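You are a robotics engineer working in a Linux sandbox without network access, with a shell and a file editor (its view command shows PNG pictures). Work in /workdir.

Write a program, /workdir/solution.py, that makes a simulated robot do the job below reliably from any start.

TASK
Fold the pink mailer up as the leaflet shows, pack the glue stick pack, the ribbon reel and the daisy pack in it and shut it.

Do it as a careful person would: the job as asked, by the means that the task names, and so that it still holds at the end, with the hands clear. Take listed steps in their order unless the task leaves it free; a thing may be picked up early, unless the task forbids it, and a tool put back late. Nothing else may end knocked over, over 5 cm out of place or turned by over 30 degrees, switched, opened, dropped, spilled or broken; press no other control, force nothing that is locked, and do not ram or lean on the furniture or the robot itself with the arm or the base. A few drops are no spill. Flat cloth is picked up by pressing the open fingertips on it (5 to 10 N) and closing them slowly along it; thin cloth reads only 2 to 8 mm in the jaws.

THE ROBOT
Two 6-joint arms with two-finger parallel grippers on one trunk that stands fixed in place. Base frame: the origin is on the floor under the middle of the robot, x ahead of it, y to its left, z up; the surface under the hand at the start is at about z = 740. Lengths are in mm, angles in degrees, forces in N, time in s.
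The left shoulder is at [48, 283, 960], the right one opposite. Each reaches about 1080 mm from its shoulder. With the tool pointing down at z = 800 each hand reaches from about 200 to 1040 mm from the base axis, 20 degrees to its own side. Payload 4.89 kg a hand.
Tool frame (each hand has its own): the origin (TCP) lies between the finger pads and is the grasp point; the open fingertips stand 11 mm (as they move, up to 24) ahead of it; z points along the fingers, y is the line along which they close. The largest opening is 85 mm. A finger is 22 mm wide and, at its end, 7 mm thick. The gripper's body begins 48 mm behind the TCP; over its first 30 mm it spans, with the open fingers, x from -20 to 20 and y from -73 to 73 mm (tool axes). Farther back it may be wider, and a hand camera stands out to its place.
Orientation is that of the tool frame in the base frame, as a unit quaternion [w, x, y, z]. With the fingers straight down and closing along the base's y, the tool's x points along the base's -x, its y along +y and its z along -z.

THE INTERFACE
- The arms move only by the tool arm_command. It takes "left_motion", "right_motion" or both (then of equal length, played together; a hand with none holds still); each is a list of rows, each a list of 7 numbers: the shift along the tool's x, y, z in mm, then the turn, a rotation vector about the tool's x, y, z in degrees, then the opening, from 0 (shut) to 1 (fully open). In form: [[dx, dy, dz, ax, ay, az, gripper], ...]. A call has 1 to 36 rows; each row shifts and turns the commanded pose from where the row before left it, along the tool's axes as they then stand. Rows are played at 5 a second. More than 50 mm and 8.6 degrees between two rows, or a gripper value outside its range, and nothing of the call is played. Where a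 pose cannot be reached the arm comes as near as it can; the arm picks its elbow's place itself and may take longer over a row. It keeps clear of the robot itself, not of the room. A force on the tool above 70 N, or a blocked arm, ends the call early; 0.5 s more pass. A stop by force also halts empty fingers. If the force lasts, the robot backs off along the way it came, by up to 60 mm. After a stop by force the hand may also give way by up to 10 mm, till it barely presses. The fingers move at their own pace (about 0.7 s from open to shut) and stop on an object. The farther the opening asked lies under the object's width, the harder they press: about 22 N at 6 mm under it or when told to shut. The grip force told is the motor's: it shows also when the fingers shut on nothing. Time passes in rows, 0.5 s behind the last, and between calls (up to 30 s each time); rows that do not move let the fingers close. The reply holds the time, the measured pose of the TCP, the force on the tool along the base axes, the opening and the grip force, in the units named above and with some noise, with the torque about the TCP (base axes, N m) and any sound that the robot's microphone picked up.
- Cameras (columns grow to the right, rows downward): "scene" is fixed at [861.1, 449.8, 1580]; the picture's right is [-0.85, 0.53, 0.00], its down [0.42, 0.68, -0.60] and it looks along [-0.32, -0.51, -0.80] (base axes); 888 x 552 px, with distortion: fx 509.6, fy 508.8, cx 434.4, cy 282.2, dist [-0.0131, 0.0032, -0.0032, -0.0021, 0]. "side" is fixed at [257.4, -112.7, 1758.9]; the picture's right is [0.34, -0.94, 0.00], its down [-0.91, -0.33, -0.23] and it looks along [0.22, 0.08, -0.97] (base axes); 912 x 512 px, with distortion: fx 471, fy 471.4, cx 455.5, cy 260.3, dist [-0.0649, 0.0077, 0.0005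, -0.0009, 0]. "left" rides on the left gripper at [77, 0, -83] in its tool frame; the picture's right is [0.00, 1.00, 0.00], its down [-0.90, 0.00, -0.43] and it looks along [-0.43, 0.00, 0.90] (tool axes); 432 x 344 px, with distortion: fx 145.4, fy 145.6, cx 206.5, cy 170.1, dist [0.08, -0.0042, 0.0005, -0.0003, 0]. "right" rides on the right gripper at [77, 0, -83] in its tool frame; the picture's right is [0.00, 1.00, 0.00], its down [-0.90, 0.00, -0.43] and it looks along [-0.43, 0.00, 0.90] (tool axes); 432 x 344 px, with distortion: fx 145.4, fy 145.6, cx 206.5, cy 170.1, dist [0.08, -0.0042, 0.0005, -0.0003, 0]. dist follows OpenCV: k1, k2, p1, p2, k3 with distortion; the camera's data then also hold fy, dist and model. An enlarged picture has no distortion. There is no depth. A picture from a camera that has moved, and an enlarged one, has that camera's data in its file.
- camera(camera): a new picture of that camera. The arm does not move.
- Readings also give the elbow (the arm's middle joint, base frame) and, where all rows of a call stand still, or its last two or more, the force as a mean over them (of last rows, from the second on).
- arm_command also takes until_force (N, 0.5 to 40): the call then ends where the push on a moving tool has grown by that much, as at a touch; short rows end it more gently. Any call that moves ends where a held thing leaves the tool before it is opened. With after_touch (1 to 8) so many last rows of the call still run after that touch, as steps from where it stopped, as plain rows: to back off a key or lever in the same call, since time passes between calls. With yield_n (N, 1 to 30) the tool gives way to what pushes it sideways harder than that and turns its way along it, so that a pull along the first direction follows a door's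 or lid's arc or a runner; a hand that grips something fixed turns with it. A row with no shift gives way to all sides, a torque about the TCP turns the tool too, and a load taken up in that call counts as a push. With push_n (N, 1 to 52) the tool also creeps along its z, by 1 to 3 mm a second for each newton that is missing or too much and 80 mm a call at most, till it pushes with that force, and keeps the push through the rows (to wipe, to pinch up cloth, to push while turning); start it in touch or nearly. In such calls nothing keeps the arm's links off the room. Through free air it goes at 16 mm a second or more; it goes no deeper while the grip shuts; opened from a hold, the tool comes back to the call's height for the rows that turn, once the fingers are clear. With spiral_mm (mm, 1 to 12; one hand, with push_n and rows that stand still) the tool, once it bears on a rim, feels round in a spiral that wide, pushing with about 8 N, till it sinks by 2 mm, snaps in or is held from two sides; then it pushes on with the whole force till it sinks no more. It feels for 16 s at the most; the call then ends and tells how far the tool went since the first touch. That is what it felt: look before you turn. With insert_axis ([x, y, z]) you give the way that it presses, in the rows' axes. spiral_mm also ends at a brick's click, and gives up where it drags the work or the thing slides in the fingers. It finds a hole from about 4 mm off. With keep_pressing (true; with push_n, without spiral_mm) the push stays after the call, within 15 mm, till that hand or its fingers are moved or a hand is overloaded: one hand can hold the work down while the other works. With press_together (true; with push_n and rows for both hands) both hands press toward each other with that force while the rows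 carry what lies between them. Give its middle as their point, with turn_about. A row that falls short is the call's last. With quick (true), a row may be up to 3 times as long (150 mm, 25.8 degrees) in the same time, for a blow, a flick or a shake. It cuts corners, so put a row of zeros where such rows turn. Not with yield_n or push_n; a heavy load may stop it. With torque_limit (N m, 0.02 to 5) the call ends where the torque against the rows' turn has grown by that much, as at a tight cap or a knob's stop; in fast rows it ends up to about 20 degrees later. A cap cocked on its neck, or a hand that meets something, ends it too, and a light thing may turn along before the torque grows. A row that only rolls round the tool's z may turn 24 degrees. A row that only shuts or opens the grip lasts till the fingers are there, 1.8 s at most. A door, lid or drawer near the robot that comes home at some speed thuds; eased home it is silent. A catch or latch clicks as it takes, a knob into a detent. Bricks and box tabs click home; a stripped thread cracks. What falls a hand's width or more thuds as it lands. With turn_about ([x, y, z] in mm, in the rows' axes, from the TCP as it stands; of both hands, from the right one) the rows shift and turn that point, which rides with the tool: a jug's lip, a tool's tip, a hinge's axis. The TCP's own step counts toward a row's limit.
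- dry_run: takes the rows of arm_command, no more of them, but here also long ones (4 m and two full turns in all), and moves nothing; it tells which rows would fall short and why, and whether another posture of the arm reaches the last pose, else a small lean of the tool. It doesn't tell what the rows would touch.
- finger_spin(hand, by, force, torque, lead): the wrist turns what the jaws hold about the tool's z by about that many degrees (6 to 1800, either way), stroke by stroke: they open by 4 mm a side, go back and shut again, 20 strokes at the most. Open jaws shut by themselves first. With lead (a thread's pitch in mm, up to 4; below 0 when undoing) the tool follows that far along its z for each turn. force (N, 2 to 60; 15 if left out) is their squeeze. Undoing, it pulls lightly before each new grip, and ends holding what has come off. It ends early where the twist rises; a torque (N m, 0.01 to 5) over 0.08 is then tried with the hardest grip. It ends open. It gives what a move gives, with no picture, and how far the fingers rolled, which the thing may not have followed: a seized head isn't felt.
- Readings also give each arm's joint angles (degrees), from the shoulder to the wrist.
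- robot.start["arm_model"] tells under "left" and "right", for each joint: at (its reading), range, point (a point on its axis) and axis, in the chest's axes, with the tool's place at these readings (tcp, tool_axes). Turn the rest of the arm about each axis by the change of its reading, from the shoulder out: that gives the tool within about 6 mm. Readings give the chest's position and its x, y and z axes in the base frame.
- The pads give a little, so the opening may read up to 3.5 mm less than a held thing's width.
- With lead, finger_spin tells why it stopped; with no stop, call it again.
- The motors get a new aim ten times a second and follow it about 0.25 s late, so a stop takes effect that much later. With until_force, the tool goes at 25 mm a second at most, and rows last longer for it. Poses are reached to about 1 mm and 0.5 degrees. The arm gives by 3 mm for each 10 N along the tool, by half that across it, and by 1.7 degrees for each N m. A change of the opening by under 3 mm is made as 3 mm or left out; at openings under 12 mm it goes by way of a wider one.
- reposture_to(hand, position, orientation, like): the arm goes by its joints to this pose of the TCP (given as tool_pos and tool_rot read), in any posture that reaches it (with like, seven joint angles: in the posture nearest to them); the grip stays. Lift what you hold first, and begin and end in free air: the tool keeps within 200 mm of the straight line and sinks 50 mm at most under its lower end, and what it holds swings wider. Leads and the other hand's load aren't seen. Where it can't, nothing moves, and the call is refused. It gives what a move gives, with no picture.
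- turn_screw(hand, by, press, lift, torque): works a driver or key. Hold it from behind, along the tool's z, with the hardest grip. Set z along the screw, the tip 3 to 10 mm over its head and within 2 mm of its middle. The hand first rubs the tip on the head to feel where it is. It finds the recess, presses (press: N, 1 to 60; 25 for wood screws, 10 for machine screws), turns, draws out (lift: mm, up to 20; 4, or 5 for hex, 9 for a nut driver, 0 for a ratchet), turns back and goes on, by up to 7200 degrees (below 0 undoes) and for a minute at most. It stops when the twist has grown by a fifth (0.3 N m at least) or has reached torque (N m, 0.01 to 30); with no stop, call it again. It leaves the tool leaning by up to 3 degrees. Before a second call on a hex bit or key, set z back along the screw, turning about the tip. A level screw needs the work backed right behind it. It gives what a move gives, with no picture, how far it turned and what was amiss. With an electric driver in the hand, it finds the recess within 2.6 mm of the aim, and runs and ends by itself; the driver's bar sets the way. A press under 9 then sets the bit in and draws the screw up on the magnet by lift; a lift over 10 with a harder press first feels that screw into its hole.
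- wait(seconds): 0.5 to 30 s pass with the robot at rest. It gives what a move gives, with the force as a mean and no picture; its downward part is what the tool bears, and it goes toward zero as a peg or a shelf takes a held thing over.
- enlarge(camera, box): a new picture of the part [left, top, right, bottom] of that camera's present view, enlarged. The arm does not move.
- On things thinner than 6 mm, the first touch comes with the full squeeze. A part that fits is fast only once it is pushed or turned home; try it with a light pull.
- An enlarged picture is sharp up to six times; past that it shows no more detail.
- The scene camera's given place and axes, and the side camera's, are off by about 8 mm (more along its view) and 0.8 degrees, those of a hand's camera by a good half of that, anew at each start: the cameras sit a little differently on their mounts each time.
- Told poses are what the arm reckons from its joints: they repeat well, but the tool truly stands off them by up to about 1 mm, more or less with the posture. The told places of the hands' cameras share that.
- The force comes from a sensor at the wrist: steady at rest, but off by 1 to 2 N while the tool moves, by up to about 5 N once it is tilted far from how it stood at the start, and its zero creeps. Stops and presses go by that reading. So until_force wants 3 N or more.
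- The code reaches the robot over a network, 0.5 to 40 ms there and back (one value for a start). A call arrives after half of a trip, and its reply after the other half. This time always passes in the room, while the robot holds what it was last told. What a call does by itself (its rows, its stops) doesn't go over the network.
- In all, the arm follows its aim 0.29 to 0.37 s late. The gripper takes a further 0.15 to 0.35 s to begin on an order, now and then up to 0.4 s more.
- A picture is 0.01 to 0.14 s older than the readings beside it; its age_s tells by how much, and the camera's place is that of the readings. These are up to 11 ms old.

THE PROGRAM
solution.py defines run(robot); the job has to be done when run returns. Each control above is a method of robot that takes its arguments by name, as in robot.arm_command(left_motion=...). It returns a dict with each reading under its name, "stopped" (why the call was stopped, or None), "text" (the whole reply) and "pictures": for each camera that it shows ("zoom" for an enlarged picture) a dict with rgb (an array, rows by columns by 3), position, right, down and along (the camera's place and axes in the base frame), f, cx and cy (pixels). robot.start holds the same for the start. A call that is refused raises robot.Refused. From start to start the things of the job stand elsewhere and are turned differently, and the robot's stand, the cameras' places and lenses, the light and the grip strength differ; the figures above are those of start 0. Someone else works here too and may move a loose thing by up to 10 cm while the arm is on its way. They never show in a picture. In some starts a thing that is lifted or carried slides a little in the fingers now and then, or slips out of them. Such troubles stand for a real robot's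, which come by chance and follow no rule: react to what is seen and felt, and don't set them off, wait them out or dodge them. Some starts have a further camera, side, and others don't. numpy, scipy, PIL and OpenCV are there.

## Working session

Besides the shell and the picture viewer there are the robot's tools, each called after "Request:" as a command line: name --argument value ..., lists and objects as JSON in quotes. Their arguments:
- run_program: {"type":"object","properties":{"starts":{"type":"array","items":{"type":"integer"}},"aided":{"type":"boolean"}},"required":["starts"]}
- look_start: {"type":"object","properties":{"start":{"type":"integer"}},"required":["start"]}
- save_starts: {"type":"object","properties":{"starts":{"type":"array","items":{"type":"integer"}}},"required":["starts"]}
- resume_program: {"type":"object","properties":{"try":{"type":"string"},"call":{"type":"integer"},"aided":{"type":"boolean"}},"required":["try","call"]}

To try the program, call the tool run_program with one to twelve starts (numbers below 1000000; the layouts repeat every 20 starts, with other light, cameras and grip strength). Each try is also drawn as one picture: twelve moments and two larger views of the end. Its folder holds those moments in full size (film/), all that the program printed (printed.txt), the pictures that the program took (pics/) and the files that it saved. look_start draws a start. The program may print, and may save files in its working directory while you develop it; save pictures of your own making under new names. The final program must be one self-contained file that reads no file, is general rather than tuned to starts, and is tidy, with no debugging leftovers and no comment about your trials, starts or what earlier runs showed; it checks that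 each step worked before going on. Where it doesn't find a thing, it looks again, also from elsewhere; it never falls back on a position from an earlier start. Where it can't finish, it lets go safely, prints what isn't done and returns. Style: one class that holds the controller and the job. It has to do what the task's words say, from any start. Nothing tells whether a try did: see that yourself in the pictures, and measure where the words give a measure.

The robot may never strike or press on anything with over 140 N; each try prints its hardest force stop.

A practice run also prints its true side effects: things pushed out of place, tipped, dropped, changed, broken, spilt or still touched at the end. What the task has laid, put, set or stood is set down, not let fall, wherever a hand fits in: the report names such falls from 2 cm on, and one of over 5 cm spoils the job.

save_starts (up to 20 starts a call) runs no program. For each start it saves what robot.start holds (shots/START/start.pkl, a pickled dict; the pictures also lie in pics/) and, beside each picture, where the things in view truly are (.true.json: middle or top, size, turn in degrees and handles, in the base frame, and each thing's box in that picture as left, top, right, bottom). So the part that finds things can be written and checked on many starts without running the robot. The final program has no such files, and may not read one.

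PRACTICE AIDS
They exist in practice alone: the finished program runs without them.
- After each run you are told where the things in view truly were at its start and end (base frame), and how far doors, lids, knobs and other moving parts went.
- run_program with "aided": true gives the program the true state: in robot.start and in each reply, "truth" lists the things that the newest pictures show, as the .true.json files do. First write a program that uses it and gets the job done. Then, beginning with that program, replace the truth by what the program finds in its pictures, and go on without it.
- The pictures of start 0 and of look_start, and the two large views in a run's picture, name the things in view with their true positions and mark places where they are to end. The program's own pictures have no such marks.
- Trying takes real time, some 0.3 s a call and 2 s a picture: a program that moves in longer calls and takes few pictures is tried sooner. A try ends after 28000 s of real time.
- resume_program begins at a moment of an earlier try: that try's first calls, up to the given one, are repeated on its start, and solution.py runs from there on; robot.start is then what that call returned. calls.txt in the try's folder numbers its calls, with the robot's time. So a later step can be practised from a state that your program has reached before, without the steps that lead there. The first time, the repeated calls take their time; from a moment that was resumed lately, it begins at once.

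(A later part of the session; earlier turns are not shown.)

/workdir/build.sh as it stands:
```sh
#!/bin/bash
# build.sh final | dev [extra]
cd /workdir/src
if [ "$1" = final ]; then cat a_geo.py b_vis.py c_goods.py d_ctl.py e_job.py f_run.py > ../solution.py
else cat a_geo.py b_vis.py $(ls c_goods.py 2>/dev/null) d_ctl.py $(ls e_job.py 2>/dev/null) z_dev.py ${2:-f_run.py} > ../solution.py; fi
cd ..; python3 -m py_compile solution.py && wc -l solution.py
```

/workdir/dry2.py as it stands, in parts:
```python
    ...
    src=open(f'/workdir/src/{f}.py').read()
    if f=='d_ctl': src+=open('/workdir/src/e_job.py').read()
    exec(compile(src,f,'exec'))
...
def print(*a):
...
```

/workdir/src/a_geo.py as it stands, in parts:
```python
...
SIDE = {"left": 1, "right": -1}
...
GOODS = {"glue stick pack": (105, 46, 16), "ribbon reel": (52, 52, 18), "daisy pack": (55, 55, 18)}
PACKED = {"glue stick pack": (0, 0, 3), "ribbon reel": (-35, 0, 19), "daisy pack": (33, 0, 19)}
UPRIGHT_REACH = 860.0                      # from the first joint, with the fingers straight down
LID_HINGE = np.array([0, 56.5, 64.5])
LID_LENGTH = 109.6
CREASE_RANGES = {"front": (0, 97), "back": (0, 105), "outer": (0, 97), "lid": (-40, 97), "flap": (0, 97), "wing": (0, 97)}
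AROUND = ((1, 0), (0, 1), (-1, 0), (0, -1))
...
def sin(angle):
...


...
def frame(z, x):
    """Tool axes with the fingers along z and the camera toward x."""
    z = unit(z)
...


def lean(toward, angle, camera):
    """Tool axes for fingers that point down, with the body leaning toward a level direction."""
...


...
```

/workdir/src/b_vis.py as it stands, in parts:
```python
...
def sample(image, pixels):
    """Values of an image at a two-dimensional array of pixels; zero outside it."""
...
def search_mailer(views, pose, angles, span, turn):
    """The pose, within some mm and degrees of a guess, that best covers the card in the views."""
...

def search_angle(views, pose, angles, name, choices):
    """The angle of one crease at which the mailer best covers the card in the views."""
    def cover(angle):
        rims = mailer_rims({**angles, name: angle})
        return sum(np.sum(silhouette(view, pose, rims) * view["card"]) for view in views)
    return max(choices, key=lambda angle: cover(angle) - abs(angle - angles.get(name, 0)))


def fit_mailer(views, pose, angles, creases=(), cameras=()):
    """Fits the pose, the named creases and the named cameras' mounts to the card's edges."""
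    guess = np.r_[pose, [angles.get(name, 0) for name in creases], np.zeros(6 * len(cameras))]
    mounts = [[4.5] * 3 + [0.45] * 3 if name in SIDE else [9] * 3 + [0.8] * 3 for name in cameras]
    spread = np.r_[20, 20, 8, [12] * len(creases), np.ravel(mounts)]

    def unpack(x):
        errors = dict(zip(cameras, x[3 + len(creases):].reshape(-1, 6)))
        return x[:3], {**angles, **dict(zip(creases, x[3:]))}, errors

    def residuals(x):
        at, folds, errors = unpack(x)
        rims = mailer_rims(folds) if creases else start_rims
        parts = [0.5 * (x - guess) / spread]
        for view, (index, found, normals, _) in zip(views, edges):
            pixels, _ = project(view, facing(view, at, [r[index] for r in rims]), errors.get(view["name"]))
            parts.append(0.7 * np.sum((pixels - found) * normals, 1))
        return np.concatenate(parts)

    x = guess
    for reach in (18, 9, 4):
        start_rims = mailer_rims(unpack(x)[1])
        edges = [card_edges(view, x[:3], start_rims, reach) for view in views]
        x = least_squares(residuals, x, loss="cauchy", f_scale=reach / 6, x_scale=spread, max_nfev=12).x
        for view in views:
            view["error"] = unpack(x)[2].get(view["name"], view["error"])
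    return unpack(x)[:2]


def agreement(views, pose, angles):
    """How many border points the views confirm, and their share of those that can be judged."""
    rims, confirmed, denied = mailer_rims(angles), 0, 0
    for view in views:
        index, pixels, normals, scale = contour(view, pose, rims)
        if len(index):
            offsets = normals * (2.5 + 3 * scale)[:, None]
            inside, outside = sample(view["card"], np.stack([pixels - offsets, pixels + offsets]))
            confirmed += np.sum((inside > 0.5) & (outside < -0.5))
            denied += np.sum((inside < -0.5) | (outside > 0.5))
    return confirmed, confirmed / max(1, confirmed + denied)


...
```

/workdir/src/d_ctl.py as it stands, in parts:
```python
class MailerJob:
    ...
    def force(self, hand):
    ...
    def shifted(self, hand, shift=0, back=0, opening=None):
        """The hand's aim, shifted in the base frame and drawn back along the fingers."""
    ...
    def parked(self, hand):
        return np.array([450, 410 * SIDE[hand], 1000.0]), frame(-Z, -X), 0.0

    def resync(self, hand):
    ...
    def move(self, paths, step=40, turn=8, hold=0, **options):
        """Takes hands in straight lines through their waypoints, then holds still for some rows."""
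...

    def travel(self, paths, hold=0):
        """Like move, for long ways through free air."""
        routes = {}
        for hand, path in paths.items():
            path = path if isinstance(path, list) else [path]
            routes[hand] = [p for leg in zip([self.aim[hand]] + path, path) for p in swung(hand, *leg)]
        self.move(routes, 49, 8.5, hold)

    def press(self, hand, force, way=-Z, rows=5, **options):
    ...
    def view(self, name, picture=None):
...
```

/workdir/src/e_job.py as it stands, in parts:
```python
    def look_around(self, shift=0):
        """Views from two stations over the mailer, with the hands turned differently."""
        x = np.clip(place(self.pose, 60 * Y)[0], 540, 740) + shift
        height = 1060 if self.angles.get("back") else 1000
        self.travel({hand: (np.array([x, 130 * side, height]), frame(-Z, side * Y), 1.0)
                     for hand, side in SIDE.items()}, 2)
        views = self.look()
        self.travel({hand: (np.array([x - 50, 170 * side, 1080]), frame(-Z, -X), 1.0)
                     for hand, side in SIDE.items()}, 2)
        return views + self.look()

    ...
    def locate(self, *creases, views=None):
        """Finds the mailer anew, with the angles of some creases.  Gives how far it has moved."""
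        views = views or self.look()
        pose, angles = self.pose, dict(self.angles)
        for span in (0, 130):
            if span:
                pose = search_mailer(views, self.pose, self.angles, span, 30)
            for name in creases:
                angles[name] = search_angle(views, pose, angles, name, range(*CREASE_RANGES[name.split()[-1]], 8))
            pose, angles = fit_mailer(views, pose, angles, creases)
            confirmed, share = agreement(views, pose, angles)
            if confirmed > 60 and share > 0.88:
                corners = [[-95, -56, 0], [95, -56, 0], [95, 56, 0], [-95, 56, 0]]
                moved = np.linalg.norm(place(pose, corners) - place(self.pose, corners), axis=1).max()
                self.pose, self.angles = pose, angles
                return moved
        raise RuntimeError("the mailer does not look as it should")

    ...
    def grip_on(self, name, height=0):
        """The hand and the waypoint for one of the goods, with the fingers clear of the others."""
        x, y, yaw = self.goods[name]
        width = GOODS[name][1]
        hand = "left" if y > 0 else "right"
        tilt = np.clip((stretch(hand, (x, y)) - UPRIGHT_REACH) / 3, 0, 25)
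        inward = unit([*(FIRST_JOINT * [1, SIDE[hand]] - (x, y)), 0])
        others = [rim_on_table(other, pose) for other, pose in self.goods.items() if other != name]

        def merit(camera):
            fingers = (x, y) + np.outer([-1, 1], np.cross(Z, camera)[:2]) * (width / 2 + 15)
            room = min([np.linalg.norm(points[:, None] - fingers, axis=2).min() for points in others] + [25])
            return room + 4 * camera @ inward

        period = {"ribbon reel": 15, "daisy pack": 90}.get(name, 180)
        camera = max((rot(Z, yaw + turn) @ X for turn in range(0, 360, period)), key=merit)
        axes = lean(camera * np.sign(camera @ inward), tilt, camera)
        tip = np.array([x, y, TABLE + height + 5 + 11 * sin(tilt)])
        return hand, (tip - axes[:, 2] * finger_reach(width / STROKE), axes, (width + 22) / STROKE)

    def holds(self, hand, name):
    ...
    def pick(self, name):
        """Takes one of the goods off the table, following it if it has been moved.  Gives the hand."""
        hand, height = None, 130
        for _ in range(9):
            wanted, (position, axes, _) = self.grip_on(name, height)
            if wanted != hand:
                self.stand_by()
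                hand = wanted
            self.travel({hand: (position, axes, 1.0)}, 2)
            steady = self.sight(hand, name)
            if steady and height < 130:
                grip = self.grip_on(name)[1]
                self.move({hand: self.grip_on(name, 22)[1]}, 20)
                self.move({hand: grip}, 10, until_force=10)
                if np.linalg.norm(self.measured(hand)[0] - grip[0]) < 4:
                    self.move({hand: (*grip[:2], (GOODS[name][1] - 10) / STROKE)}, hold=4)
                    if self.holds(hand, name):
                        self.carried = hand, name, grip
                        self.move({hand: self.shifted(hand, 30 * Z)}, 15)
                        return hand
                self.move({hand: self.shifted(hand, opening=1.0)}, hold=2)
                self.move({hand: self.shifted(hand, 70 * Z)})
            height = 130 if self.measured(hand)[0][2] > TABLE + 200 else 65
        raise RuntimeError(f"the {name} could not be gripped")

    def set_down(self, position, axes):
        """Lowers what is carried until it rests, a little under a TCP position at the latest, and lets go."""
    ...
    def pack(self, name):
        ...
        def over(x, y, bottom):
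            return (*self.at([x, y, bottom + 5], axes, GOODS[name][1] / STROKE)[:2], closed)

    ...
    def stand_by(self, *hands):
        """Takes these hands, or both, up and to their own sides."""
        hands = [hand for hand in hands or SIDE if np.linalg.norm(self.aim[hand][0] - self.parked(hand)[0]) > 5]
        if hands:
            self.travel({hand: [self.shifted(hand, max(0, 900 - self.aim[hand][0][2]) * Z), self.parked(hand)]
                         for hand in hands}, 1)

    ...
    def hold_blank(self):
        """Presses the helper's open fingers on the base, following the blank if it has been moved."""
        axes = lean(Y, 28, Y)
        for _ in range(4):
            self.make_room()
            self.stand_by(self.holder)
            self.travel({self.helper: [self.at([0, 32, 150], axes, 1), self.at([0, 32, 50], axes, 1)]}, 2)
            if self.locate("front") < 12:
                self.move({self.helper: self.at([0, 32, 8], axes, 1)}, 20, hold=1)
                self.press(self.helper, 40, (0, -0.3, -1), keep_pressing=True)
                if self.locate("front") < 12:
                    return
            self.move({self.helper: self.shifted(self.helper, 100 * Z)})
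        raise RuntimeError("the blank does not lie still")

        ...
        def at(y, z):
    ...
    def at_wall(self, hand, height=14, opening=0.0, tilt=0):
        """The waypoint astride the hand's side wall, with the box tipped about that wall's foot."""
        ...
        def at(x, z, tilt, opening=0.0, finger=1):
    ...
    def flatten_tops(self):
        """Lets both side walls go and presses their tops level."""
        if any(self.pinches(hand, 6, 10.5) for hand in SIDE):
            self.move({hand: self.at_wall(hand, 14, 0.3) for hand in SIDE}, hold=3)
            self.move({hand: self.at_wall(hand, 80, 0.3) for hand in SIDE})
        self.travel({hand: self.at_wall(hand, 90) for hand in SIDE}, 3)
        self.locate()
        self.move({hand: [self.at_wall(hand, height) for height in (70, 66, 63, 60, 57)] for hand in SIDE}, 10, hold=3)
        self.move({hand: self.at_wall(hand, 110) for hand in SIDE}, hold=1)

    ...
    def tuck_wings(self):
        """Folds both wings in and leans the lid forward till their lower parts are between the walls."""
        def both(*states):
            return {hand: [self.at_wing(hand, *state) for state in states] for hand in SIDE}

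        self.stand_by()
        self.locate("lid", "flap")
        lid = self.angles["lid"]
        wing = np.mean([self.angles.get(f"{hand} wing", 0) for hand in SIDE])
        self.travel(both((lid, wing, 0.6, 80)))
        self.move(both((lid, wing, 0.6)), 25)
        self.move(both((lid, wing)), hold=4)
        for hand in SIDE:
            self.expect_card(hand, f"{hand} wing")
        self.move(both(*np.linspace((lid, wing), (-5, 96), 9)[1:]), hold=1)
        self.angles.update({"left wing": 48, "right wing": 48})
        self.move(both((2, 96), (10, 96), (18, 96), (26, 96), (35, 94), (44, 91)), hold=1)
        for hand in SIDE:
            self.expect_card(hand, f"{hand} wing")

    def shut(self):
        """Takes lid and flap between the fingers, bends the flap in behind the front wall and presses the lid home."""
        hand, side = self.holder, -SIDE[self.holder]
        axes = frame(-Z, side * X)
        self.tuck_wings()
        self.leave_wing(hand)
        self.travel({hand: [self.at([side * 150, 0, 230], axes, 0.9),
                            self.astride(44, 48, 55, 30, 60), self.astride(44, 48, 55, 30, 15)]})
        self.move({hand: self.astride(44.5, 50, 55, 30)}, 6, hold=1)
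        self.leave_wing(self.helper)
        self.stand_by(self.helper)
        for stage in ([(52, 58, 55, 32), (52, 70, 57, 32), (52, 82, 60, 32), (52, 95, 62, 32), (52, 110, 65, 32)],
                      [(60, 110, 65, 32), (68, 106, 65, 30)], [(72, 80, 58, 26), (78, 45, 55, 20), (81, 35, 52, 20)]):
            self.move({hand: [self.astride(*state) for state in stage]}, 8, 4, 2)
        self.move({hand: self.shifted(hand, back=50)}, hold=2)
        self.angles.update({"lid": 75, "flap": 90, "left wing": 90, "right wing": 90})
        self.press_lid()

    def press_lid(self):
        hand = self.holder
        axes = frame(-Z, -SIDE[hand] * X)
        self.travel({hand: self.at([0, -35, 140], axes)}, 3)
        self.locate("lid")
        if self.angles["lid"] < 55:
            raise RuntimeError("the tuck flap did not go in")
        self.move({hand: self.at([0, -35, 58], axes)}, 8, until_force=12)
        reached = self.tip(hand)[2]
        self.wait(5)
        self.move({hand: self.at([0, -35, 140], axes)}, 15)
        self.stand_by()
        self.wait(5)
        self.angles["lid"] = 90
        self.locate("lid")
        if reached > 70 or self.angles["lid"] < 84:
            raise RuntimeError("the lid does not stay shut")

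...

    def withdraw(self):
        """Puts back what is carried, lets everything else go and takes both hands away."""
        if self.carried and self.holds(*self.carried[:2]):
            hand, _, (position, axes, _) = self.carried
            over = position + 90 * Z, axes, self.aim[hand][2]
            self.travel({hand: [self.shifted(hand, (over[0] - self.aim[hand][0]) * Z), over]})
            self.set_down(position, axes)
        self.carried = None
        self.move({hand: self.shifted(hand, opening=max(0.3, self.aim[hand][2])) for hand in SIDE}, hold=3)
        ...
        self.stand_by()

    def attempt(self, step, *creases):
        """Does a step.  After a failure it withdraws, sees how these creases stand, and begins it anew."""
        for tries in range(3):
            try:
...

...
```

View /workdir/tmp.png

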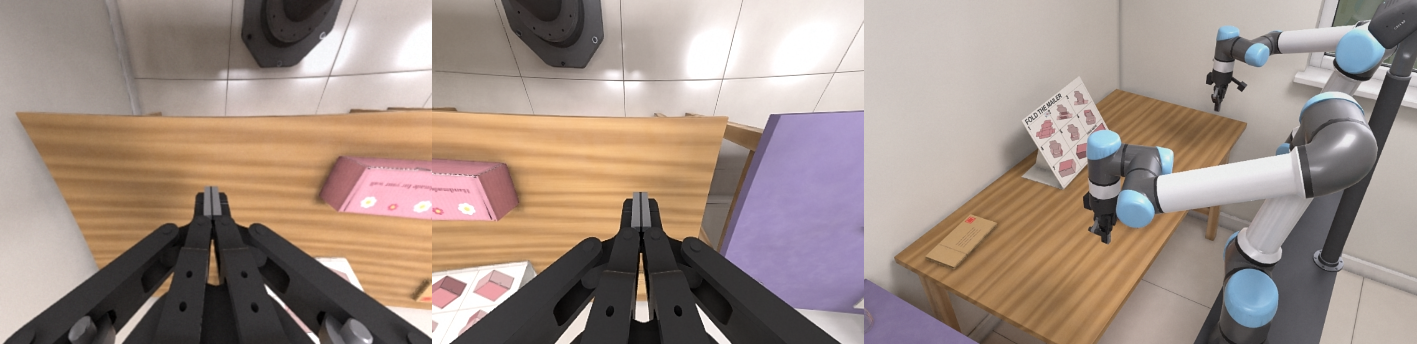

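```bash
cd /workdir && cp -r src src_044 && python3 - <<'E'
import re
def sub(f,a,b,n=1):
    s=open(f'src/{f}').read(); assert s.count(a)>=1,(f,a); assert n==0 or s.count(a)==n,(f,a,s.count(a)); open(f'src/{f}','w').write(s.replace(a,b))
sub('a_geo.py','"glue stick pack": (0, 0, 3)','"glue stick pack": (0, 0, 12)')
sub('a_geo.py','UPRIGHT_REACH =','GRIP_HEIGHT = 7.0                          # of the fingertips over a thing\'s underside\nUPRIGHT_REACH =')
sub('a_geo.py','CREASE_RANGES = {"front": (0, 97), "back": (0, 105), "outer": (0, 97), "lid": (-40, 97), "flap": (0, 97), "wing": (0, 97)}',
 'CREASE_RANGES = {"front": (-8, 100), "back": (-8, 106), "outer": (-8, 100),\n                 "lid": (-48, 94), "flap": (-8, 100), "wing": (-8, 100)}')
sub('e_job.py','TABLE + height + 5 + 11 * sin(tilt)','TABLE + height + GRIP_HEIGHT + 11 * sin(tilt)')
sub('e_job.py','[x, y, bottom + 5]','[x, y, bottom + GRIP_HEIGHT]')
sub('d_ctl.py','return np.array([450, 410 * SIDE[hand], 1000.0]), frame(-Z, -X), 0.0','return np.array([450, 380 * SIDE[hand], 1000.0]), lean(SIDE[hand] * Y, 22, -X), 0.0')
sub('d_ctl.py','''    def travel(self, paths, hold=0):
        """Like move, for long ways through free air."""''','''    def travel(self, paths):
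        """Like move, for long ways that end in free air."""''')
sub('d_ctl.py','''        self.move(routes, 49, 8.5, hold)
''','''        self.move(routes, 49, 8.5, 2)
        for hand in paths:
            if np.linalg.norm(self.force(hand)) < 6:
                self.resync(hand)
''')
s=open('src/e_job.py').read()
s=s.replace("for hand, side in SIDE.items()}, 2)","for hand, side in SIDE.items()})")
s=s.replace("self.travel({hand: (position, axes, 1.0)}, 2)","self.travel({hand: (position, axes, 1.0)})")
s=s.replace("for hand in hands}, 1)","for hand in hands})")
s=s.replace("self.at([0, 32, 50], axes, 1)]}, 2)","self.at([0, 32, 50], axes, 1)]})")
s=s.replace("self.travel({hand: self.at_wall(hand, 90) for hand in SIDE}, 3)","self.travel({hand: self.at_wall(hand, 90) for hand in SIDE})")
s=s.replace("self.travel({hand: self.at([0, -35, 140], axes)}, 3)","self.travel({hand: self.at([0, -35, 140], axes)})")
open('src/e_job.py','w').write(s)
sub('b_vis.py','''def search_angle(views, pose, angles, name, choices):''','''def search_angle(views, pose, angles, name):''')
sub('b_vis.py','''    return max(choices, key=lambda angle: cover(angle) - abs(angle - angles.get(name, 0)))''','''    low, high = CREASE_RANGES[name.split()[-1]]
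    return max(range(low + 8, high - 2, 8), key=lambda angle: cover(angle) - abs(angle - angles.get(name, 0)))''')
sub('b_vis.py','''    spread = np.r_[20, 20, 8, [12] * len(creases), np.ravel(mounts)]
''','''    spread = np.r_[20, 20, 8, [12] * len(creases), np.ravel(mounts)]
    bounds = np.tile([-np.inf, np.inf], (len(guess), 1))
    for i, name in enumerate(creases):
        bounds[3 + i] = CREASE_RANGES[name.split()[-1]]
''')
sub('b_vis.py','''        x = least_squares(residuals, x, loss="cauchy", f_scale=reach / 6, x_scale=spread, max_nfev=12).x''','''        x = least_squares(residuals, np.clip(x, bounds[:, 0] + 1, bounds[:, 1] - 1), bounds=bounds.T,
                          loss="cauchy", f_scale=reach / 6, x_scale=spread, max_nfev=12).x''')
sub('b_vis.py','''            inside, outside = sample(view["card"], np.stack([pixels - offsets, pixels + offsets]))
            confirmed += np.sum((inside > 0.5) & (outside < -0.5))
            denied += np.sum((inside < -0.5) | (outside > 0.5))''','''            pairs = np.stack([pixels - offsets, pixels + offsets])
            (inside, outside), red = sample(view["card"], pairs), sample(view["rgb"], pairs)[..., 0]
            confirmed += np.sum((inside > 0.5) & (outside < -0.5))
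            denied += np.sum((inside < -0.5) | ((np.minimum(inside, outside) > 0.5) & (red[1] > 0.75 * red[0])))''')
sub('e_job.py','''        pose, angles = self.pose, dict(self.angles)
        for span in (0, 130):
            if span:
                pose = search_mailer(views, self.pose, self.angles, span, 30)
            for name in creases:
                angles[name] = search_angle(views, pose, angles, name, range(*CREASE_RANGES[name.split()[-1]], 8))
            pose, angles = fit_mailer(views, pose, angles, creases)
            confirmed, share = agreement(views, pose, angles)
            if confirmed > 60 and share > 0.88:
''','''        for span in (0, 130):
            pose = search_mailer(views, self.pose, self.angles, span, 30) if span else self.pose
            searched = dict(self.angles)
            for name in creases:
                searched[name] = search_angle(views, pose, searched, name)
            fits = [fit_mailer(views, pose, angles, creases) for angles in (self.angles, searched)[:1 + bool(creases)]]
            (pose, angles), (confirmed, share) = max(((fit, agreement(views, *fit)) for fit in fits),
                                                     key=lambda rated: rated[1][0] * rated[1][1] ** 3)
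            if confirmed > 60 and share > 0.88:
''')
sub('e_job.py','''        self.stand_by()
        self.locate("lid", "flap")
        lid = self.angles["lid"]
        wing =''','''        lid = self.angles["lid"]
        wing =''')
sub('e_job.py','''    def shut(self):
        """Takes lid and flap between the fingers, bends the flap in behind the front wall and presses the lid home."""
        hand, side = self.holder, -SIDE[self.holder]
        axes = frame(-Z, side * X)
        self.tuck_wings()
''','''    def tuck_flap(self):
        """Takes lid and flap between the fingers and bends the flap in behind the front wall."""
        hand, side = self.holder, -SIDE[self.holder]
        axes = frame(-Z, side * X)
''')
sub('e_job.py','''        self.angles.update({"lid": 75, "flap": 90, "left wing": 90, "right wing": 90})
        self.press_lid()

    def press_lid(self):
        hand = self.holder
        axes = frame(-Z, -SIDE[hand] * X)
        self.travel({hand: self.at([0, -35, 140], axes)})
        self.locate("lid")
        if self.angles["lid"] < 55:
            raise RuntimeError("the tuck flap did not go in")
''','''        self.angles.update({"lid": 75, "flap": 90, "left wing": 90, "right wing": 90})

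    def shut(self):
        """Tucks wings and flap in, unless they are in already, and presses the lid home."""
        hand = self.holder
        axes = frame(-Z, -SIDE[hand] * X)
        self.stand_by()
        self.locate("lid", "flap")
        if self.angles["lid"] < 55:
            self.tuck_wings()
            self.tuck_flap()
        self.travel({hand: self.at([0, -35, 140], axes)})
        self.locate("lid", "flap")
        if self.angles["lid"] < 55 or self.angles["flap"] < 70:
            raise RuntimeError("the tuck flap did not go in")
''')
s=open('src/e_job.py').read()
a=s.index('    def withdraw(self):'); b=s.index('    def attempt(')
s=s[:a]+'''    def put_back(self):
        """Returns what is carried to where it was taken from."""
        if self.carried and self.holds(*self.carried[:2]):
            hand, _, (position, axes, _) = self.carried
            over = position + 90 * Z, axes, self.aim[hand][2]
            self.travel({hand: [self.shifted(hand, (over[0] - self.aim[hand][0]) * Z), over]})
            self.set_down(position, axes)
        self.carried = None

    def let_go(self):
        self.move({hand: self.shifted(hand, opening=max(0.3, self.aim[hand][2])) for hand in SIDE}, hold=3)
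        self.move({hand: self.shifted(hand, back=70 * (self.aim[hand][0][2] < 990)) for hand in SIDE}, 20)

    def withdraw(self):
        """Frees both hands and takes them away, as far as that can be done."""
        for step in (self.put_back, self.let_go, self.stand_by):
            try:
                step()
            except (RuntimeError, self.robot.Refused) as trouble:
                print(f"Trouble while withdrawing: {trouble}")

'''+s[b:]
open('src/e_job.py','w').write(s)
E
grep -n "travel(.*}, [0-9])" src/e_job.py; grep -n "travel" src/e_job.py | wc -l; ./build.sh dev; python3 dry2.py 2>&1 | tail -60
```

```text
23
1354 solution.py
0 [ 522.   48. -111.] l 446 195 r[ 593. -387.]>[ 590. -455.] g[681. 317.]>[725. 340.] 
      
1 [524. 143. -74.] r 456 196 r[ 530. -367.]>[ 485. -365.] d[440. -73.]>[ 695. -335.] 
      
2 [ 546.   34. -175.] l 443 195 d[ 619. -376.]>[ 695. -380.] g[509. 313.]>[470. 310.] 
      fold_ears:rleaf=20 cam #74; fold_ears:lleaf=20 cam #96
3 [ 549. -126.  -79.] r 460 206 d[ 600. -428.]>[ 605. -455.] r[ 763. -290.]>[ 785. -320.] g[639. 212.]>[740. 250.] 
      
4 [ 707. -147.  -10.] r 464 207 r[ 669. -322.]>[ 700. -365.] g[600. 288.]>[715. 295.] d[ 562. -275.]>[ 535. -455.] 
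      
5 [525. -74. -25.] r 446 195 d[ 652. -322.]>[ 700. -335.] r[ 449. -244.]>[ 430. -260.] 
      
6 [ 710.    9. -154.] l 445 195 d[ 709. -311.]>[ 710. -335.] g[769. 208.]>[845. 280.] 
      
7 [ 736. -194.   -6.] r 438 194 r[ 617. -401.]>[ 610. -455.] g[640. 143.]>[760. 250.] 
      
8 [ 597.  -47. -141.] l 467 206 d[ 610. -389.]>[ 600. -455.] g[543. 299.]>[480. 415.] r[ 532. -287.]>[ 495. -290.] 
      
9 [716.  30.  99.] l 451 200 g[545. 285.]>[485. 430.] r[ 520. -181.]>[ 485. -275.] 
      raise_front:arms=37 w2/w2 #42; stand_by:arms=24 w2/hand #45
10 [532.  94. -79.] r 445 195 d[ 701. -304.]>[ 705. -335.] r[ 684. -134.]>[ 495. -290.] 
      
11 [476. -42. -75.] r 469 207 d[ 559. -356.]>[ 495. -350.] g[611. 252.]>[720. 280.] r[ 659. -211.]>[ 720. -320.] 
      
12 [567. 130. -68.] r 453 196 d[ 537. -337.]>[ 495. -335.] r[ 567. -223.]>[ 705. -335.] 
      
13 [528.  73. -73.] r 461 207 g[628. 407.]>[644. 475.] r[ 659. -320.]>[ 704. -335.] d[ 807. -140.]>[ 809. -275.] 
      
14 [551. -69. -92.] l 449 195 d[ 617. -387.]>[ 670. -440.] g[592. 287.]>[715. 355.] 
      
15 [609. -27. 121.] l 442 195 d[ 651. -303.]>[ 700. -320.] g[594. 276.]>[475. 295.] 
      
16 [ 491.  -43. -107.] l 444 195 d[ 660. -399.]>[ 690. -410.] g[477. 254.]>[465. 295.] 
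      
17 [581. 112. -64.] r 466 207 g[634. 417.]>[650. 475.] d[ 657. -224.]>[ 695. -335.] r[ 527. -158.]>[ 485. -275.] 
      
18 [673. 109.  24.] r 454 201 r[ 574. -320.]>[ 695. -335.] d[ 609. -175.]>[ 800. -290.] 
      raise_front:arms=40 hand/kn #43
19 [677.  47. -72.] r 464 207 g[687. 349.]>[720. 355.] r[ 729. -264.]>[ 765. -305.] d[ 937. -144.]>[ 885. -260.] 
      
```

Request:
run_program --starts '[209,219]' --aided true

```text
start 209: the program ran to its end; ended at 217 s after 131 calls; force stops 0; side effects: none; picture: runs/045_start209/film.png
truly, at the start (base frame, mm): pink mailer middle [716.0, 30.0, 741.0], turned 99.0 degrees; glue stick pack middle [545.0, 285.0, 748.0], turned -11.0 degrees; pink mailer inside top [712.0, 30.0, 743.0], turned 99.0 degrees; ribbon reel middle [520.0, -181.0, 749.0], turned 65.0 degrees; daisy pack middle [711.0, -318.0, 749.0], turned -34.0 degrees; pink mailer right inner wall middle [685.0, 227.0, 741.0], turned to 0.0 degrees (shut 90.0, open 0.0); pink mailer right wall top middle [690.0, 193.0, 741.0], turned to 0.0 degrees (shut 90.0, open 0.0); pink mailer right back ear middle [612.0, 135.0, 741.0], turned to 0.0 degrees (shut 90.0, open 0.0); pink mailer right outer wall middle [696.0, 159.0, 741.0], turned to -0.0 degrees (shut 90.0, open 0.0); pink mailer left lid wing middle [561.0, -106.0, 741.0], turned to 0.0 degrees (shut 90.0, open 0.0); pink mailer right lid wing middle [526.0, 112.0, 741.0], turned to 0.0 degrees (shut 90.0, open 0.0); pink mailer left back ear middle [650.0, -102.0, 741.0], turned to 0.0 degrees (shut 90.0, open 0.0); pink mailer right front ear middle [783.0, 163.0, 741.0], turned to -0.0 degrees (shut 90.0, open 0.0); pink mailer tuck flap middle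 [462.0, -10.0, 741.0], turned to -0.0 degrees (shut 90.0, open 0.0); pink mailer lid middle [544.0, 3.0, 741.0], turned to -0.0 degrees (shut 90.0, open 0.0); pink mailer back wall middle [629.0, 17.0, 741.0], turned to -0.0 degrees (shut 90.0, open 0.0)
truly, at the end (base frame, mm): pink mailer middle [647.0, 30.0, 742.0], turned 90.0 degrees; glue stick pack middle [495.0, 445.0, 748.0], turned -11.0 degrees; pink mailer inside top [643.0, 30.0, 743.0], turned 90.0 degrees; ribbon reel middle [484.0, -276.0, 749.0], turned 65.0 degrees; daisy pack middle [711.0, -318.0, 749.0], turned -34.0 degrees; pink mailer right lid wing middle [472.0, 139.0, 742.0], turned to 0.1 degrees (shut 90.0, open 0.0); pink mailer right inner wall middle [647.0, 229.0, 742.0], turned to 0.0 degrees (shut 90.0, open 0.0); pink mailer right back ear middle [560.0, 149.0, 742.0], turned to 0.2 degrees (shut 90.0, open 0.0); pink mailer right wall top middle [647.0, 195.0, 742.0], turned to 0.0 degrees (shut 90.0, open 0.0); pink mailer left inner wall middle [648.0, -169.0, 742.0], turned to -0.0 degrees (shut 90.0, open 0.0); pink mailer right outer wall middle [647.0, 160.0, 742.0], turned to 0.0 degrees (shut 90.0, open 0.0); pink mailer left lid wing middle [473.0, -81.0, 742.0], turned to 0.1 degrees (shut 90.0, open 0.0); pink mailer left back ear middle [561.0, -90.0, 742.0], turned to 0.1 degrees (shut 90.0, open 0.0); pink mailer left wall top middle [648.0, -135.0, 742.0], turned to -0.0 degrees (shut 90.0, open 0.0); pink mailer right front ear middle [722.0, 150.0, 765.0], turned to -0.0 degrees (shut 90.0, open 0.0); pink mailer left outer wall middle [648.0, -100.0, 742.0], turned to 0.0 degrees (shut 90.0, open 0.0)
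truly, parts that move: pink mailer right inner wall turns from 90 (shut) to 0 (open) degrees: 0 at the start, 0 to 0 on the way, 0 at the end; pink mailer right wall top turns from 90 (shut) to 0 (open) degrees: 0 at the start, 0 to 0 on the way, 0 at the end; pink mailer right back ear turns from 90 (shut) to 0 (open) degrees: 0 at the start, 0 to 0.2 on the way, 0.2 at the end; pink mailer right outer wall turns from 90 (shut) to 0 (open) degrees: -0 at the start, -0 to 0.3 on the way, 0 at the end; pink mailer left lid wing turns from 90 (shut) to 0 (open) degrees: 0 at the start, 0 to 0.1 on the way, 0.1 at the end; pink mailer right lid wing turns from 90 (shut) to 0 (open) degrees: 0 at the start, 0 to 0.1 on the way, 0.1 at the end; pink mailer left back ear turns from 90 (shut) to 0 (open) degrees: 0 at the start, 0 to 0.1 on the way, 0.1 at the end; pink mailer right front ear turns from 90 (shut) to 0 (open) degrees: -0 at the start, -0 to -0 on the way, -0 at the end
Trouble: right hand out of reach, approached as far as the arm can
Trouble: right hand out of reach, approached as far as the arm can
Trouble: right hand out of reach, approached as far as the arm can
Stopped: three attempts failed. Not done: the front wall, the back wall, the first side wall, the second side wall, the walls' tops, the tuck flap, packing the glue stick pack, packing the ribbon reel, packing the daisy pack, shutting the lid.

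start 219: the program ran to its end; ended at 453 s after 233 calls; force stops 0; side effects: none; picture: runs/045_start219/film.png
truly, at the start (base frame, mm): pink mailer middle [677.0, 47.0, 741.0], turned -72.0 degrees; glue stick pack middle [687.0, 349.0, 748.0], turned 138.0 degrees; pink mailer inside top [681.0, 48.0, 743.0], turned -72.0 degrees; ribbon reel middle [729.0, -264.0, 749.0], turned 59.0 degrees; daisy pack middle [937.0, -144.0, 749.0], turned 165.0 degrees; pink mailer left inner wall middle [614.0, 236.0, 741.0], turned to 0.0 degrees (shut 90.0, open 0.0); pink mailer left back ear middle [721.0, 188.0, 741.0], turned to 0.0 degrees (shut 90.0, open 0.0); pink mailer left lid wing middle [808.0, 206.0, 741.0], turned to 0.0 degrees (shut 90.0, open 0.0); pink mailer left wall top middle [625.0, 203.0, 741.0], turned to 0.0 degrees (shut 90.0, open 0.0); pink mailer left outer wall middle [636.0, 170.0, 741.0], turned to -0.0 degrees (shut 90.0, open 0.0); pink mailer right front ear middle [632.0, -95.0, 741.0], turned to -0.0 degrees (shut 90.0, open 0.0); pink mailer left front ear middle [557.0, 133.0, 741.0], turned to -0.0 degrees (shut 90.0, open 0.0); pink mailer lid middle [842.0, 102.0, 741.0], turned to -0.0 degrees (shut 90.0, open 0.0); pink mailer back wall middle [760.0, 74.0, 741.0], turned to -0.0 degrees (shut 90.0, open 0.0); pink mailer right inner wall middle [740.0, -142.0, 741.0], turned to 0.0 degrees (shut 90.0, open 0.0); pink mailer right wall top middle [729.0, -110.0, 741.0], turned to 0.0 degrees (shut 90.0, open 0.0)
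truly, at the end (base frame, mm): pink mailer middle [611.0, 1.0, 741.0], turned -91.0 degrees; glue stick pack middle [724.0, 342.0, 748.0], turned 138.0 degrees; pink mailer inside top [615.0, 1.0, 743.0], turned -91.0 degrees; ribbon reel middle [738.0, -320.0, 749.0], turned 59.0 degrees; daisy pack middle [873.0, -259.0, 749.0], turned 164.0 degrees; pink mailer right inner wall middle [608.0, -198.0, 742.0], turned to -0.0 degrees (shut 90.0, open 0.0); pink mailer right front ear middle [553.0, -118.0, 772.0], turned to -0.0 degrees (shut 90.0, open 0.0); pink mailer right wall top middle [609.0, -164.0, 742.0], turned to -0.0 degrees (shut 90.0, open 0.0); pink mailer right lid wing middle [669.0, -110.0, 860.0], turned to 0.2 degrees (shut 90.0, open 0.0); pink mailer left lid wing middle [672.0, 111.0, 860.0], turned to 0.0 degrees (shut 90.0, open 0.0); pink mailer left wall top middle [612.0, 96.0, 805.0], turned to 82.2 degrees (shut 90.0, open 0.0); pink mailer right outer wall middle [609.0, -129.0, 742.0], turned to 0.2 degrees (shut 90.0, open 0.0); pink mailer left outer wall middle [612.0, 100.0, 773.0], turned to 89.6 degrees (shut 90.0, open 0.0); pink mailer left inner wall middle [612.0, 93.0, 774.0], turned to 97.1 degrees (shut 90.0, open 0.0); pink mailer right back ear middle [678.0, -117.0, 771.0], turned to -27.2 degrees (shut 90.0, open 0.0); pink mailer tuck flap middle [673.0, 0.0, 942.0], turned to -1.1 degrees (shut 90.0, open 0.0)
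truly, parts that move: pink mailer left inner wall turns from 90 (shut) to 0 (open) degrees: 0 at the start, 0 to 111.3 on the way, 97.1 at the end; pink mailer left back ear turns from 90 (shut) to 0 (open) degrees: 0 at the start, -56.7 to 161.2 on the way, 89.5 at the end; pink mailer left lid wing turns from 90 (shut) to 0 (open) degrees: 0 at the start, 0 to 0 on the way, 0 at the end; pink mailer left wall top turns from 90 (shut) to 0 (open) degrees: 0 at the start, 0 to 98 on the way, 82.2 at the end; pink mailer left outer wall turns from 90 (shut) to 0 (open) degrees: -0 at the start, -0.1 to 90.5 on the way, 89.6 at the end; pink mailer right front ear turns from 90 (shut) to 0 (open) degrees: -0 at the start, -0 to -0 on the way, -0 at the end; pink mailer left front ear turns from 90 (shut) to 0 (open) degrees: -0 at the start, -0 to 163.6 on the way, 89.5 at the end; pink mailer lid turns from 90 (shut) to 0 (open) degrees: -0 at the start, -11.2 to 7.2 on the way, -0.1 at the end
Trouble: the mailer does not look as it should
Trouble: the left wall's tabs did not click home
Trouble: the left wall's tabs did not click home
Trouble: the left wall's tabs did not click home
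Stopped: three attempts failed. Not done: the first side wall, the second side wall, the walls' tops, the tuck flap, packing the glue stick pack, packing the ribbon reel, packing the daisy pack, shutting the lid.
```

```bash
cd /workdir && grep -vE "^\[.*(put_aside|set_down|pick|look_around)" runs/045_start209/log.txt | cut -c1-200 | head -60
```

```text
  SURVEY [716.5  29.5  98.4] 410.0 890.0 {'glue stick pack': array([549. , 285. , 166.5]), 'ribbon reel': array([ 516., -177.,    0.]), 'daisy pack': array([ 708., -318.,   54.])}  box 1,0,1,1d
[11] stand_by:826 |l 376,214,238 |r -357,323,237 box 1,0,1,1d
  SIGHT glue stick pack True [550.  286.  168.8] ([545.0, 285.0, 748.0], -11.0)
  SIGHT glue stick pack True [551.  285.5 168.8] ([545.0, 285.0, 748.0], -11.0)
     ~ glue stick pack [546.0, 287.0, 777.0] 0
     ~ glue stick pack [495.0, 445.0, 777.0] 0
     ~ glue stick pack [495.0, 445.0, 748.0] 0
     * {'stopped in row 4 (left hand)': "the force on the tool changed by as much as was asked; the commanded pose now lies on the row's line, as far along as the tool got"}
[25] stand_by:826 |l 376,214,238 box 1,0,1,1d
  SIGHT ribbon reel False [ 520. -179.    0.] ([520.0, -181.0, 749.0], 65.0)
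  SIGHT ribbon reel True [ 519.5 -178.     0. ] ([520.0, -181.0, 749.0], 65.0)
     ~ ribbon reel [518.0, -179.0, 779.0] 0
     ~ ribbon reel [484.0, -276.0, 779.0] 0
     ~ ribbon reel [484.0, -276.0, 749.0] 0
     * {'stopped in row 4 (right hand)': "the force on the tool changed by as much as was asked; the commanded pose now lies on the row's line, as far along as the tool got"}
[39] hold_blank:850 |r 1,33,49 w85.3 box 1,0,1,1d
  LOC hold_blank:851 moved 0.2 pose [716.3  29.7  98.5] agree 765 0.99 {'front': 1}  box 0,0,1,1d 1s
[44] hold_blank:852 |r 0,32,8 w85.3 box 0,0,1,1d
[45] hold_blank:853 |r 1,28,7 F-2,10,27 e9 w86.1 box 1,-3,1,1d
  LOC hold_blank:854 moved 2.8 pose [719.   30.4  98.5] agree 712 1.00 {'front': 0}  box 1,-0,1,1d 1s
[50] raise_front:871 |l -27,-138,70 box 1,-0,1,1d
[51] raise_front:873 |l -28,-135,3 box 1,-1,1,1d
[52] raise_front:874 |l -28,-136,2 box 1,-1,1,1d
[53] raise_front:875 |l -28,-135,2 box 1,-1,1,1d
[54] raise_front:877 |l -27,-132,3 F-2,-14,-0 e3 box 1,-1,1,1d
[55] raise_front:884 |l -27,-109,51 F2,-11,7 e4 box 1,-1,1,1d FW=51
[56] raise_front:885 |l -29,-131,7 box 1,-1,1,1d FW=22
[57] raise_front:886 |l -28,-71,42 F1,-3,0 box 1,-1,1,1d FW=90
[58] raise_front:892 |l -65,-85,75 w68.1 box 1,-1,1,1d FW=43
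[59] raise_front:893 |l -55,-56,31 w38.5 box 1,-1,1,1d FW=76
[60] raise_front:895 |l -55,-58,32 F-2,-7,-0 w3.1 box 1,-1,1,1d FW=90
[61] raise_front:899 |r -1,51,60 w85.3 box 2,1,2,-0d
     * {'right hand out of reach, approached as far as the arm can': 'row 2 (row 2: the arm would meet the other arm; short by 38.0 mm and 0.0 degrees)'}
[62] stand_by:826 |r -2,51,112 w85.3 box 3,1,2,-0d
PRINT Trouble: right hand out of reach, approached as far as the arm can
[63] let_go:1233 |l -56,-56,32 w26.0 |r -2,45,100 w26.0 box 2,26,2,-2d FW=52
[64] let_go:1234 |l -49,-57,101 w26.0 |r -2,76,162 w26.0 box 3,27,2,-2d FW=49
[65] stand_by:826 |l 374,219,236 e4 |r -356,326,240 e2 box 3,27,2,-2d
  LOC attempt:1249 moved 31.6 pose [692.6  28.8  95.5] agree 1497 0.99 {'front': 47}  box 0,1,2,0d 1s
[76] stand_by:826 |l 364,209,239 |r -375,279,237 box 0,1,2,0d
[77] hold_blank:850 |r 1,33,50 w84.8 box 0,1,2,0d
  LOC hold_blank:851 moved 0.2 pose [692.8  28.9  95.5] agree 667 0.98 {'front': 48}  box 0,1,2,0d 1s
[82] hold_blank:852 |r 0,32,8 w84.8 box 0,1,2,0d
[83] hold_blank:853 |r 1,29,7 F-1,9,27 e9 w86.1 box 1,-2,1,0d
  LOC hold_blank:854 moved 2.2 pose [694.8  29.4  95.6] agree 621 0.97 {'front': 47}  box 1,-0,1,0d 1s
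[88] raise_front:871 |l -27,-138,70 box 1,-0,1,0d
[89] raise_front:885 |l -28,-134,9 box 1,-0,1,0d
[90] raise_front:886 |l -28,-72,42 box 1,-0,1,0d FW=89
[91] raise_front:892 |l -65,-85,75 w68.1 box 0,-1,1,0d FW=49
[92] raise_front:893 |l -55,-57,32 w38.5 box 0,-1,1,0d FW=75
[93] raise_front:895 |l -55,-58,32 F-3,-6,-0 w3.1 box 0,-1,1,0d FW=90
[94] raise_front:899 |r -2,51,60 w84.8 box 2,-0,2,0d
     * {'right hand out of reach, approached as far as the arm can': 'row 2 (row 2: the arm would meet the other arm; short by 9.0 mm and 0.0 degrees)'}
[95] stand_by:826 |r -2,50,111 w84.8 box 2,-0,2,0d
PRINT Trouble: right hand out of reach, approached as far as the arm can
[96] let_go:1233 |l -55,-56,33 w26.0 |r -2,44,100 w25.5 box 3,25,2,-3d FW=53
[97] let_go:1234 |l -48,-57,102 w26.0 |r -3,76,162 w25.5 box 3,26,2,-3d FW=50
[98] stand_by:826 |l 363,213,240 e4 |r -375,282,238 box 3,26,2,-3d
  LOC attempt:1249 moved 30.6 pose [669.3  29.2  92.7] agree 1415 0.98 {'front': 48}  box 1,0,2,0d 2s
[109] stand_by:826 |l 351,204,238 |r -389,239,238 box 1,0,2,0d
```

```bash
cd /workdir && grep -nE "LOC|PRINT|\*|SIGHT|SURV|~" runs/045_start219/log.txt | cut -c1-220; awk '/fold_side/{f=1} f' runs/045_start219/log.txt | cut -c1-200 | head -40
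```

```text
3:  SURVEY [676.1  45.3 -71.3] 510.0 1000.0 {'glue stick pack': array([685. , 348. , 139.5]), 'ribbon reel': array([ 730., -261.,    0.]), 'daisy pack': array([ 934., -141.,   78.])}  box -1,1,1,-1d
6:  SIGHT glue stick pack True [686.  346.  137.2] ([687.0, 349.0, 748.0], 138.0)
8:  SIGHT glue stick pack True [685.5 345.5 137.2] ([687.0, 349.0, 748.0], 138.0)
12:     ~ glue stick pack [684.0, 347.0, 778.0] 0
14:     ~ glue stick pack [724.0, 342.0, 777.0] 0
17:     ~ glue stick pack [724.0, 342.0, 748.0] 0
18:     * {'stopped in row 4 (left hand)': "the force on the tool changed by as much as was asked; the commanded pose now lies on the row's line, as far along as the tool got"}
24:  SIGHT ribbon reel True [ 729.5 -263.     0. ] ([729.0, -264.0, 749.0], 59.0)
26:  SIGHT ribbon reel True [ 730.5 -262.     0. ] ([729.0, -264.0, 749.0], 59.0)
30:     ~ ribbon reel [729.0, -262.0, 778.0] 0
32:     ~ ribbon reel [738.0, -320.0, 778.0] 0
35:     ~ ribbon reel [738.0, -320.0, 749.0] 0
36:     * {'stopped in row 4 (right hand)': "the force on the tool changed by as much as was asked; the commanded pose now lies on the row's line, as far along as the tool got"}
42:  SIGHT daisy pack False [ 938. -143.   75.] ([937.0, -144.0, 749.0], 165.0)
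44:  SIGHT daisy pack True [ 939.  -143.5   75. ] ([937.0, -144.0, 749.0], 165.0)
48:     ~ daisy pack [938.0, -144.0, 779.0] 0
50:     ~ daisy pack [873.0, -260.0, 778.0] 0
53:     ~ daisy pack [873.0, -259.0, 749.0] 0
54:     * {'stopped in row 4 (right hand)': "the force on the tool changed by as much as was asked; the commanded pose now lies on the row's line, as far along as the tool got"}
60:  LOC hold_blank:851 moved 0.3 pose [675.8  45.3 -71.3] agree 753 0.98 {'front': 0}  box -1,2,1,-1d 1s
63:  LOC hold_blank:854 moved 0.2 pose [675.9  45.2 -71.3] agree 674 0.99 {'front': 0}  box -1,2,1,-1d 1s
78:  LOC check_front_grip:923 moved 1.2 pose [620.8 -89.6  -0.2] agree 555 0.98 {'back': 0}  box -1,1,2,-1d 1s
90:  LOC raise_back:974 moved FAIL pose [620.8 -89.6  -0.2] agree 278 0.73 {'front': 50, 'back': 42}  box -1,-1,1,-1d 3s
91:PRINT Trouble: the mailer does not look as it should
97:  LOC attempt:1249 moved 2.1 pose [620.6 -91.    0.2] agree 1068 0.99 {'back': 34, 'front': 46}  box -2,0,1,-0d 3s
104:  LOC check_front_grip:923 moved 0.7 pose [619.3 -90.3  -0. ] agree 446 0.97 {'back': 31}  box -1,1,1,0d 1s
115:  LOC check_front_grip:923 moved 1.4 pose [618.3 -89.4  -0. ] agree 516 0.98 {'back': 91}  box -0,0,2,-1d 1s
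117:  LOC check_front_grip:923 moved 2.3 pose [610.5  -1.3 -90.5] agree 765 0.97 {'back': 89}  box -1,1,3,0d,t1 1s
131:     * {'stopped in row 5 (left hand)': 'the held thing left the tool'}
141:PRINT Trouble: the left wall's tabs did not click home
147:  LOC attempt:1249 moved 5.4 pose [612.9  -1.4 -88.8] agree 1951 0.99 {'left outer': 89, 'back': 85, 'front': 88}  box -1,2,1,-0d 4s
154:  LOC check_front_grip:923 moved 2.8 pose [611.   -0.7 -90.8] agree 742 0.99 {'back': 85}  box -1,1,2,-0d,t1 1s
158:     * {'heard': 'click, click'}
167:PRINT Trouble: the left wall's tabs did not click home
173:  LOC attempt:1249 moved 1.8 pose [610.1  -1.7 -90.5] agree 1961 0.98 {'left outer': 88, 'back': 87, 'front': 89}  box -2,1,1,-1d 3s
180:  LOC check_front_grip:923 moved 2.3 pose [610.3   0.7 -90.8] agree 736 0.99 {'back': 87}  box -1,1,2,-0d 1s
192:PRINT Trouble: the left wall's tabs did not click home
196:PRINT Stopped: three attempts failed. Not done: the first side wall, the second side wall, the walls' tops, the tuck flap, packing the glue stick pack, packing the ribbon reel, packing the daisy pack, shutting the li
[147] fold_side:1050 |l -257,-4,19 box -2,0,2,0d,t1
[148] fold_side:1051 |r 55,-81,89 F4,1,-0 w2.6 box -4,1,70,0d,t1 FW=34
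[149] fold_side:1054 |l -213,-5,20 box -4,1,71,0d,t1
[150] fold_side:1055 |r 55,-56,34 F-1,-1,5 e2 w3.3 box -3,1,3,-1d,t1 FW=90 LIW=5 LOW=11 LWT=6 RBE=-27
[151] fold_side:1056 |l -147,-5,72 w41.9 box -3,1,3,-1d,t1 LOW=67
[152] fold_side:1060 |l -92,-5,70 w43.2 box -2,1,2,-1d,t1 LBE=91 LIW=11 LOW=90 LWT=29
[153] fold_side:1062 |l -80,-4,51 F-6,-1,5 e3 w44.6 box -0,1,1,-1d LIW=15 LWT=96
     * {'stopped in row 5 (left hand)': 'the held thing left the tool'}
[154] fold_side:1063 |l -88,-4,17 w26.4 box -1,1,2,-1d LIW=62 LWT=98
[155] fold_side:1063 |l -88,-4,17 F-2,1,6 e3 w26.4 box -1,1,2,-1d
[156] fold_side:1066 |l -96,-4,17 F-0,-1,8 e4 w9.2 box -1,1,2,-1d LIW=111 LWT=69
[157] fold_side:1068 |l -96,-5,18 F-4,1,-2 w9.2 box -1,0,2,-1d
[158] fold_side:1069 |l -96,-4,17 F-7,-8,34 e15 w9.2 box -0,1,2,-1d LIW=109 LWT=71
[159] fold_side:1068 |l -97,-5,19 F-4,1,-2 w9.2 box -1,0,3,-1d
[160] fold_side:1069 |l -96,-4,17 F-7,-7,34 e15 w9.2 box -0,1,2,-1d
[161] fold_side:1068 |l -97,-5,18 F-4,1,-2 w9.2 box -1,0,3,-1d LIW=107 LWT=73
[162] fold_side:1069 |l -96,-4,16 F-7,-7,33 e15 w9.2 box -0,1,2,-1d
PRINT Trouble: the left wall's tabs did not click home
[163] let_go:1233 |l -96,-4,17 e15 w25.1 |r 57,-56,33 w26.1 box -1,4,1,1d FW=82 LIW=104 LWT=75
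[164] let_go:1234 |l -95,-5,73 w25.1 |r 75,-57,101 w26.1 box -1,4,1,1d
[165] stand_by:826 |l -370,-164,238 |r 370,-156,238 box -1,4,1,1d
[166] look_around:612 |l -132,59,310 w85.1 |r 128,61,308 w84.8 box -1,4,1,1d
[171] look_around:615 |l -171,8,329 w85.1 |r 169,12,329 w84.8 box -1,4,1,1d
  LOC attempt:1249 moved 5.4 pose [612.9  -1.4 -88.8] agree 1951 0.99 {'left outer': 89, 'back': 85, 'front': 88}  box -1,2,1,-0d 4s
[176] stand_by:826 |l -376,-154,237 |r 365,-171,236 box -1,2,1,-0d
[177] hold_front:907 |r 55,-61,81 w38.0 box -1,2,1,-0d
[178] hold_front:908 |r 55,-58,32 w38.0 box -1,2,1,-0d
[179] hold_front:909 |r 55,-58,33 w2.6 box -0,1,2,-0d,t1 FW=87
[180] hold_front:911 |r 55,-57,32 w2.6 box -0,1,2,-0d FW=89
[181] carry:941 |r 55,-56,33 w2.6 box 0,2,2,-1d,t1 LIW=102
  LOC check_front_grip:923 moved 2.8 pose [611.   -0.7 -90.8] agree 742 0.99 {'back': 85}  box -1,1,2,-0d,t1 1s
[186] fold_side:1059 |l -163,-5,56 w42.2 box -1,1,2,-0d LWT=77
[187] fold_side:1060 |l -91,-5,69 w42.2 box -1,1,2,1d
[188] fold_side:1062 |l -79,-5,48 w42.2 box -1,1,2,-0d LIW=100 LWT=79
     * {'heard': 'click, click'}
[189] fold_side:1063 |l -88,-5,14 w26.1 box -1,-0,2,-0d BW=88
[190] fold_side:1066 |l -96,-5,14 w9.2 box -1,-0,2,-0d LWT=81
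[191] fold_side:1068 |l -97,-5,18 F-3,1,-4 e2 w9.2 box -2,-0,5,-0d,t1
[192] fold_side:1069 |l -95,-6,13 F-4,-7,25 e11 w9.2 box 0,-0,2,-0d
[193] fold_side:1068 |l -97,-5,18 F-4,1,-4 e2 w9.2 box -2,-0,5,-0d,t1
```

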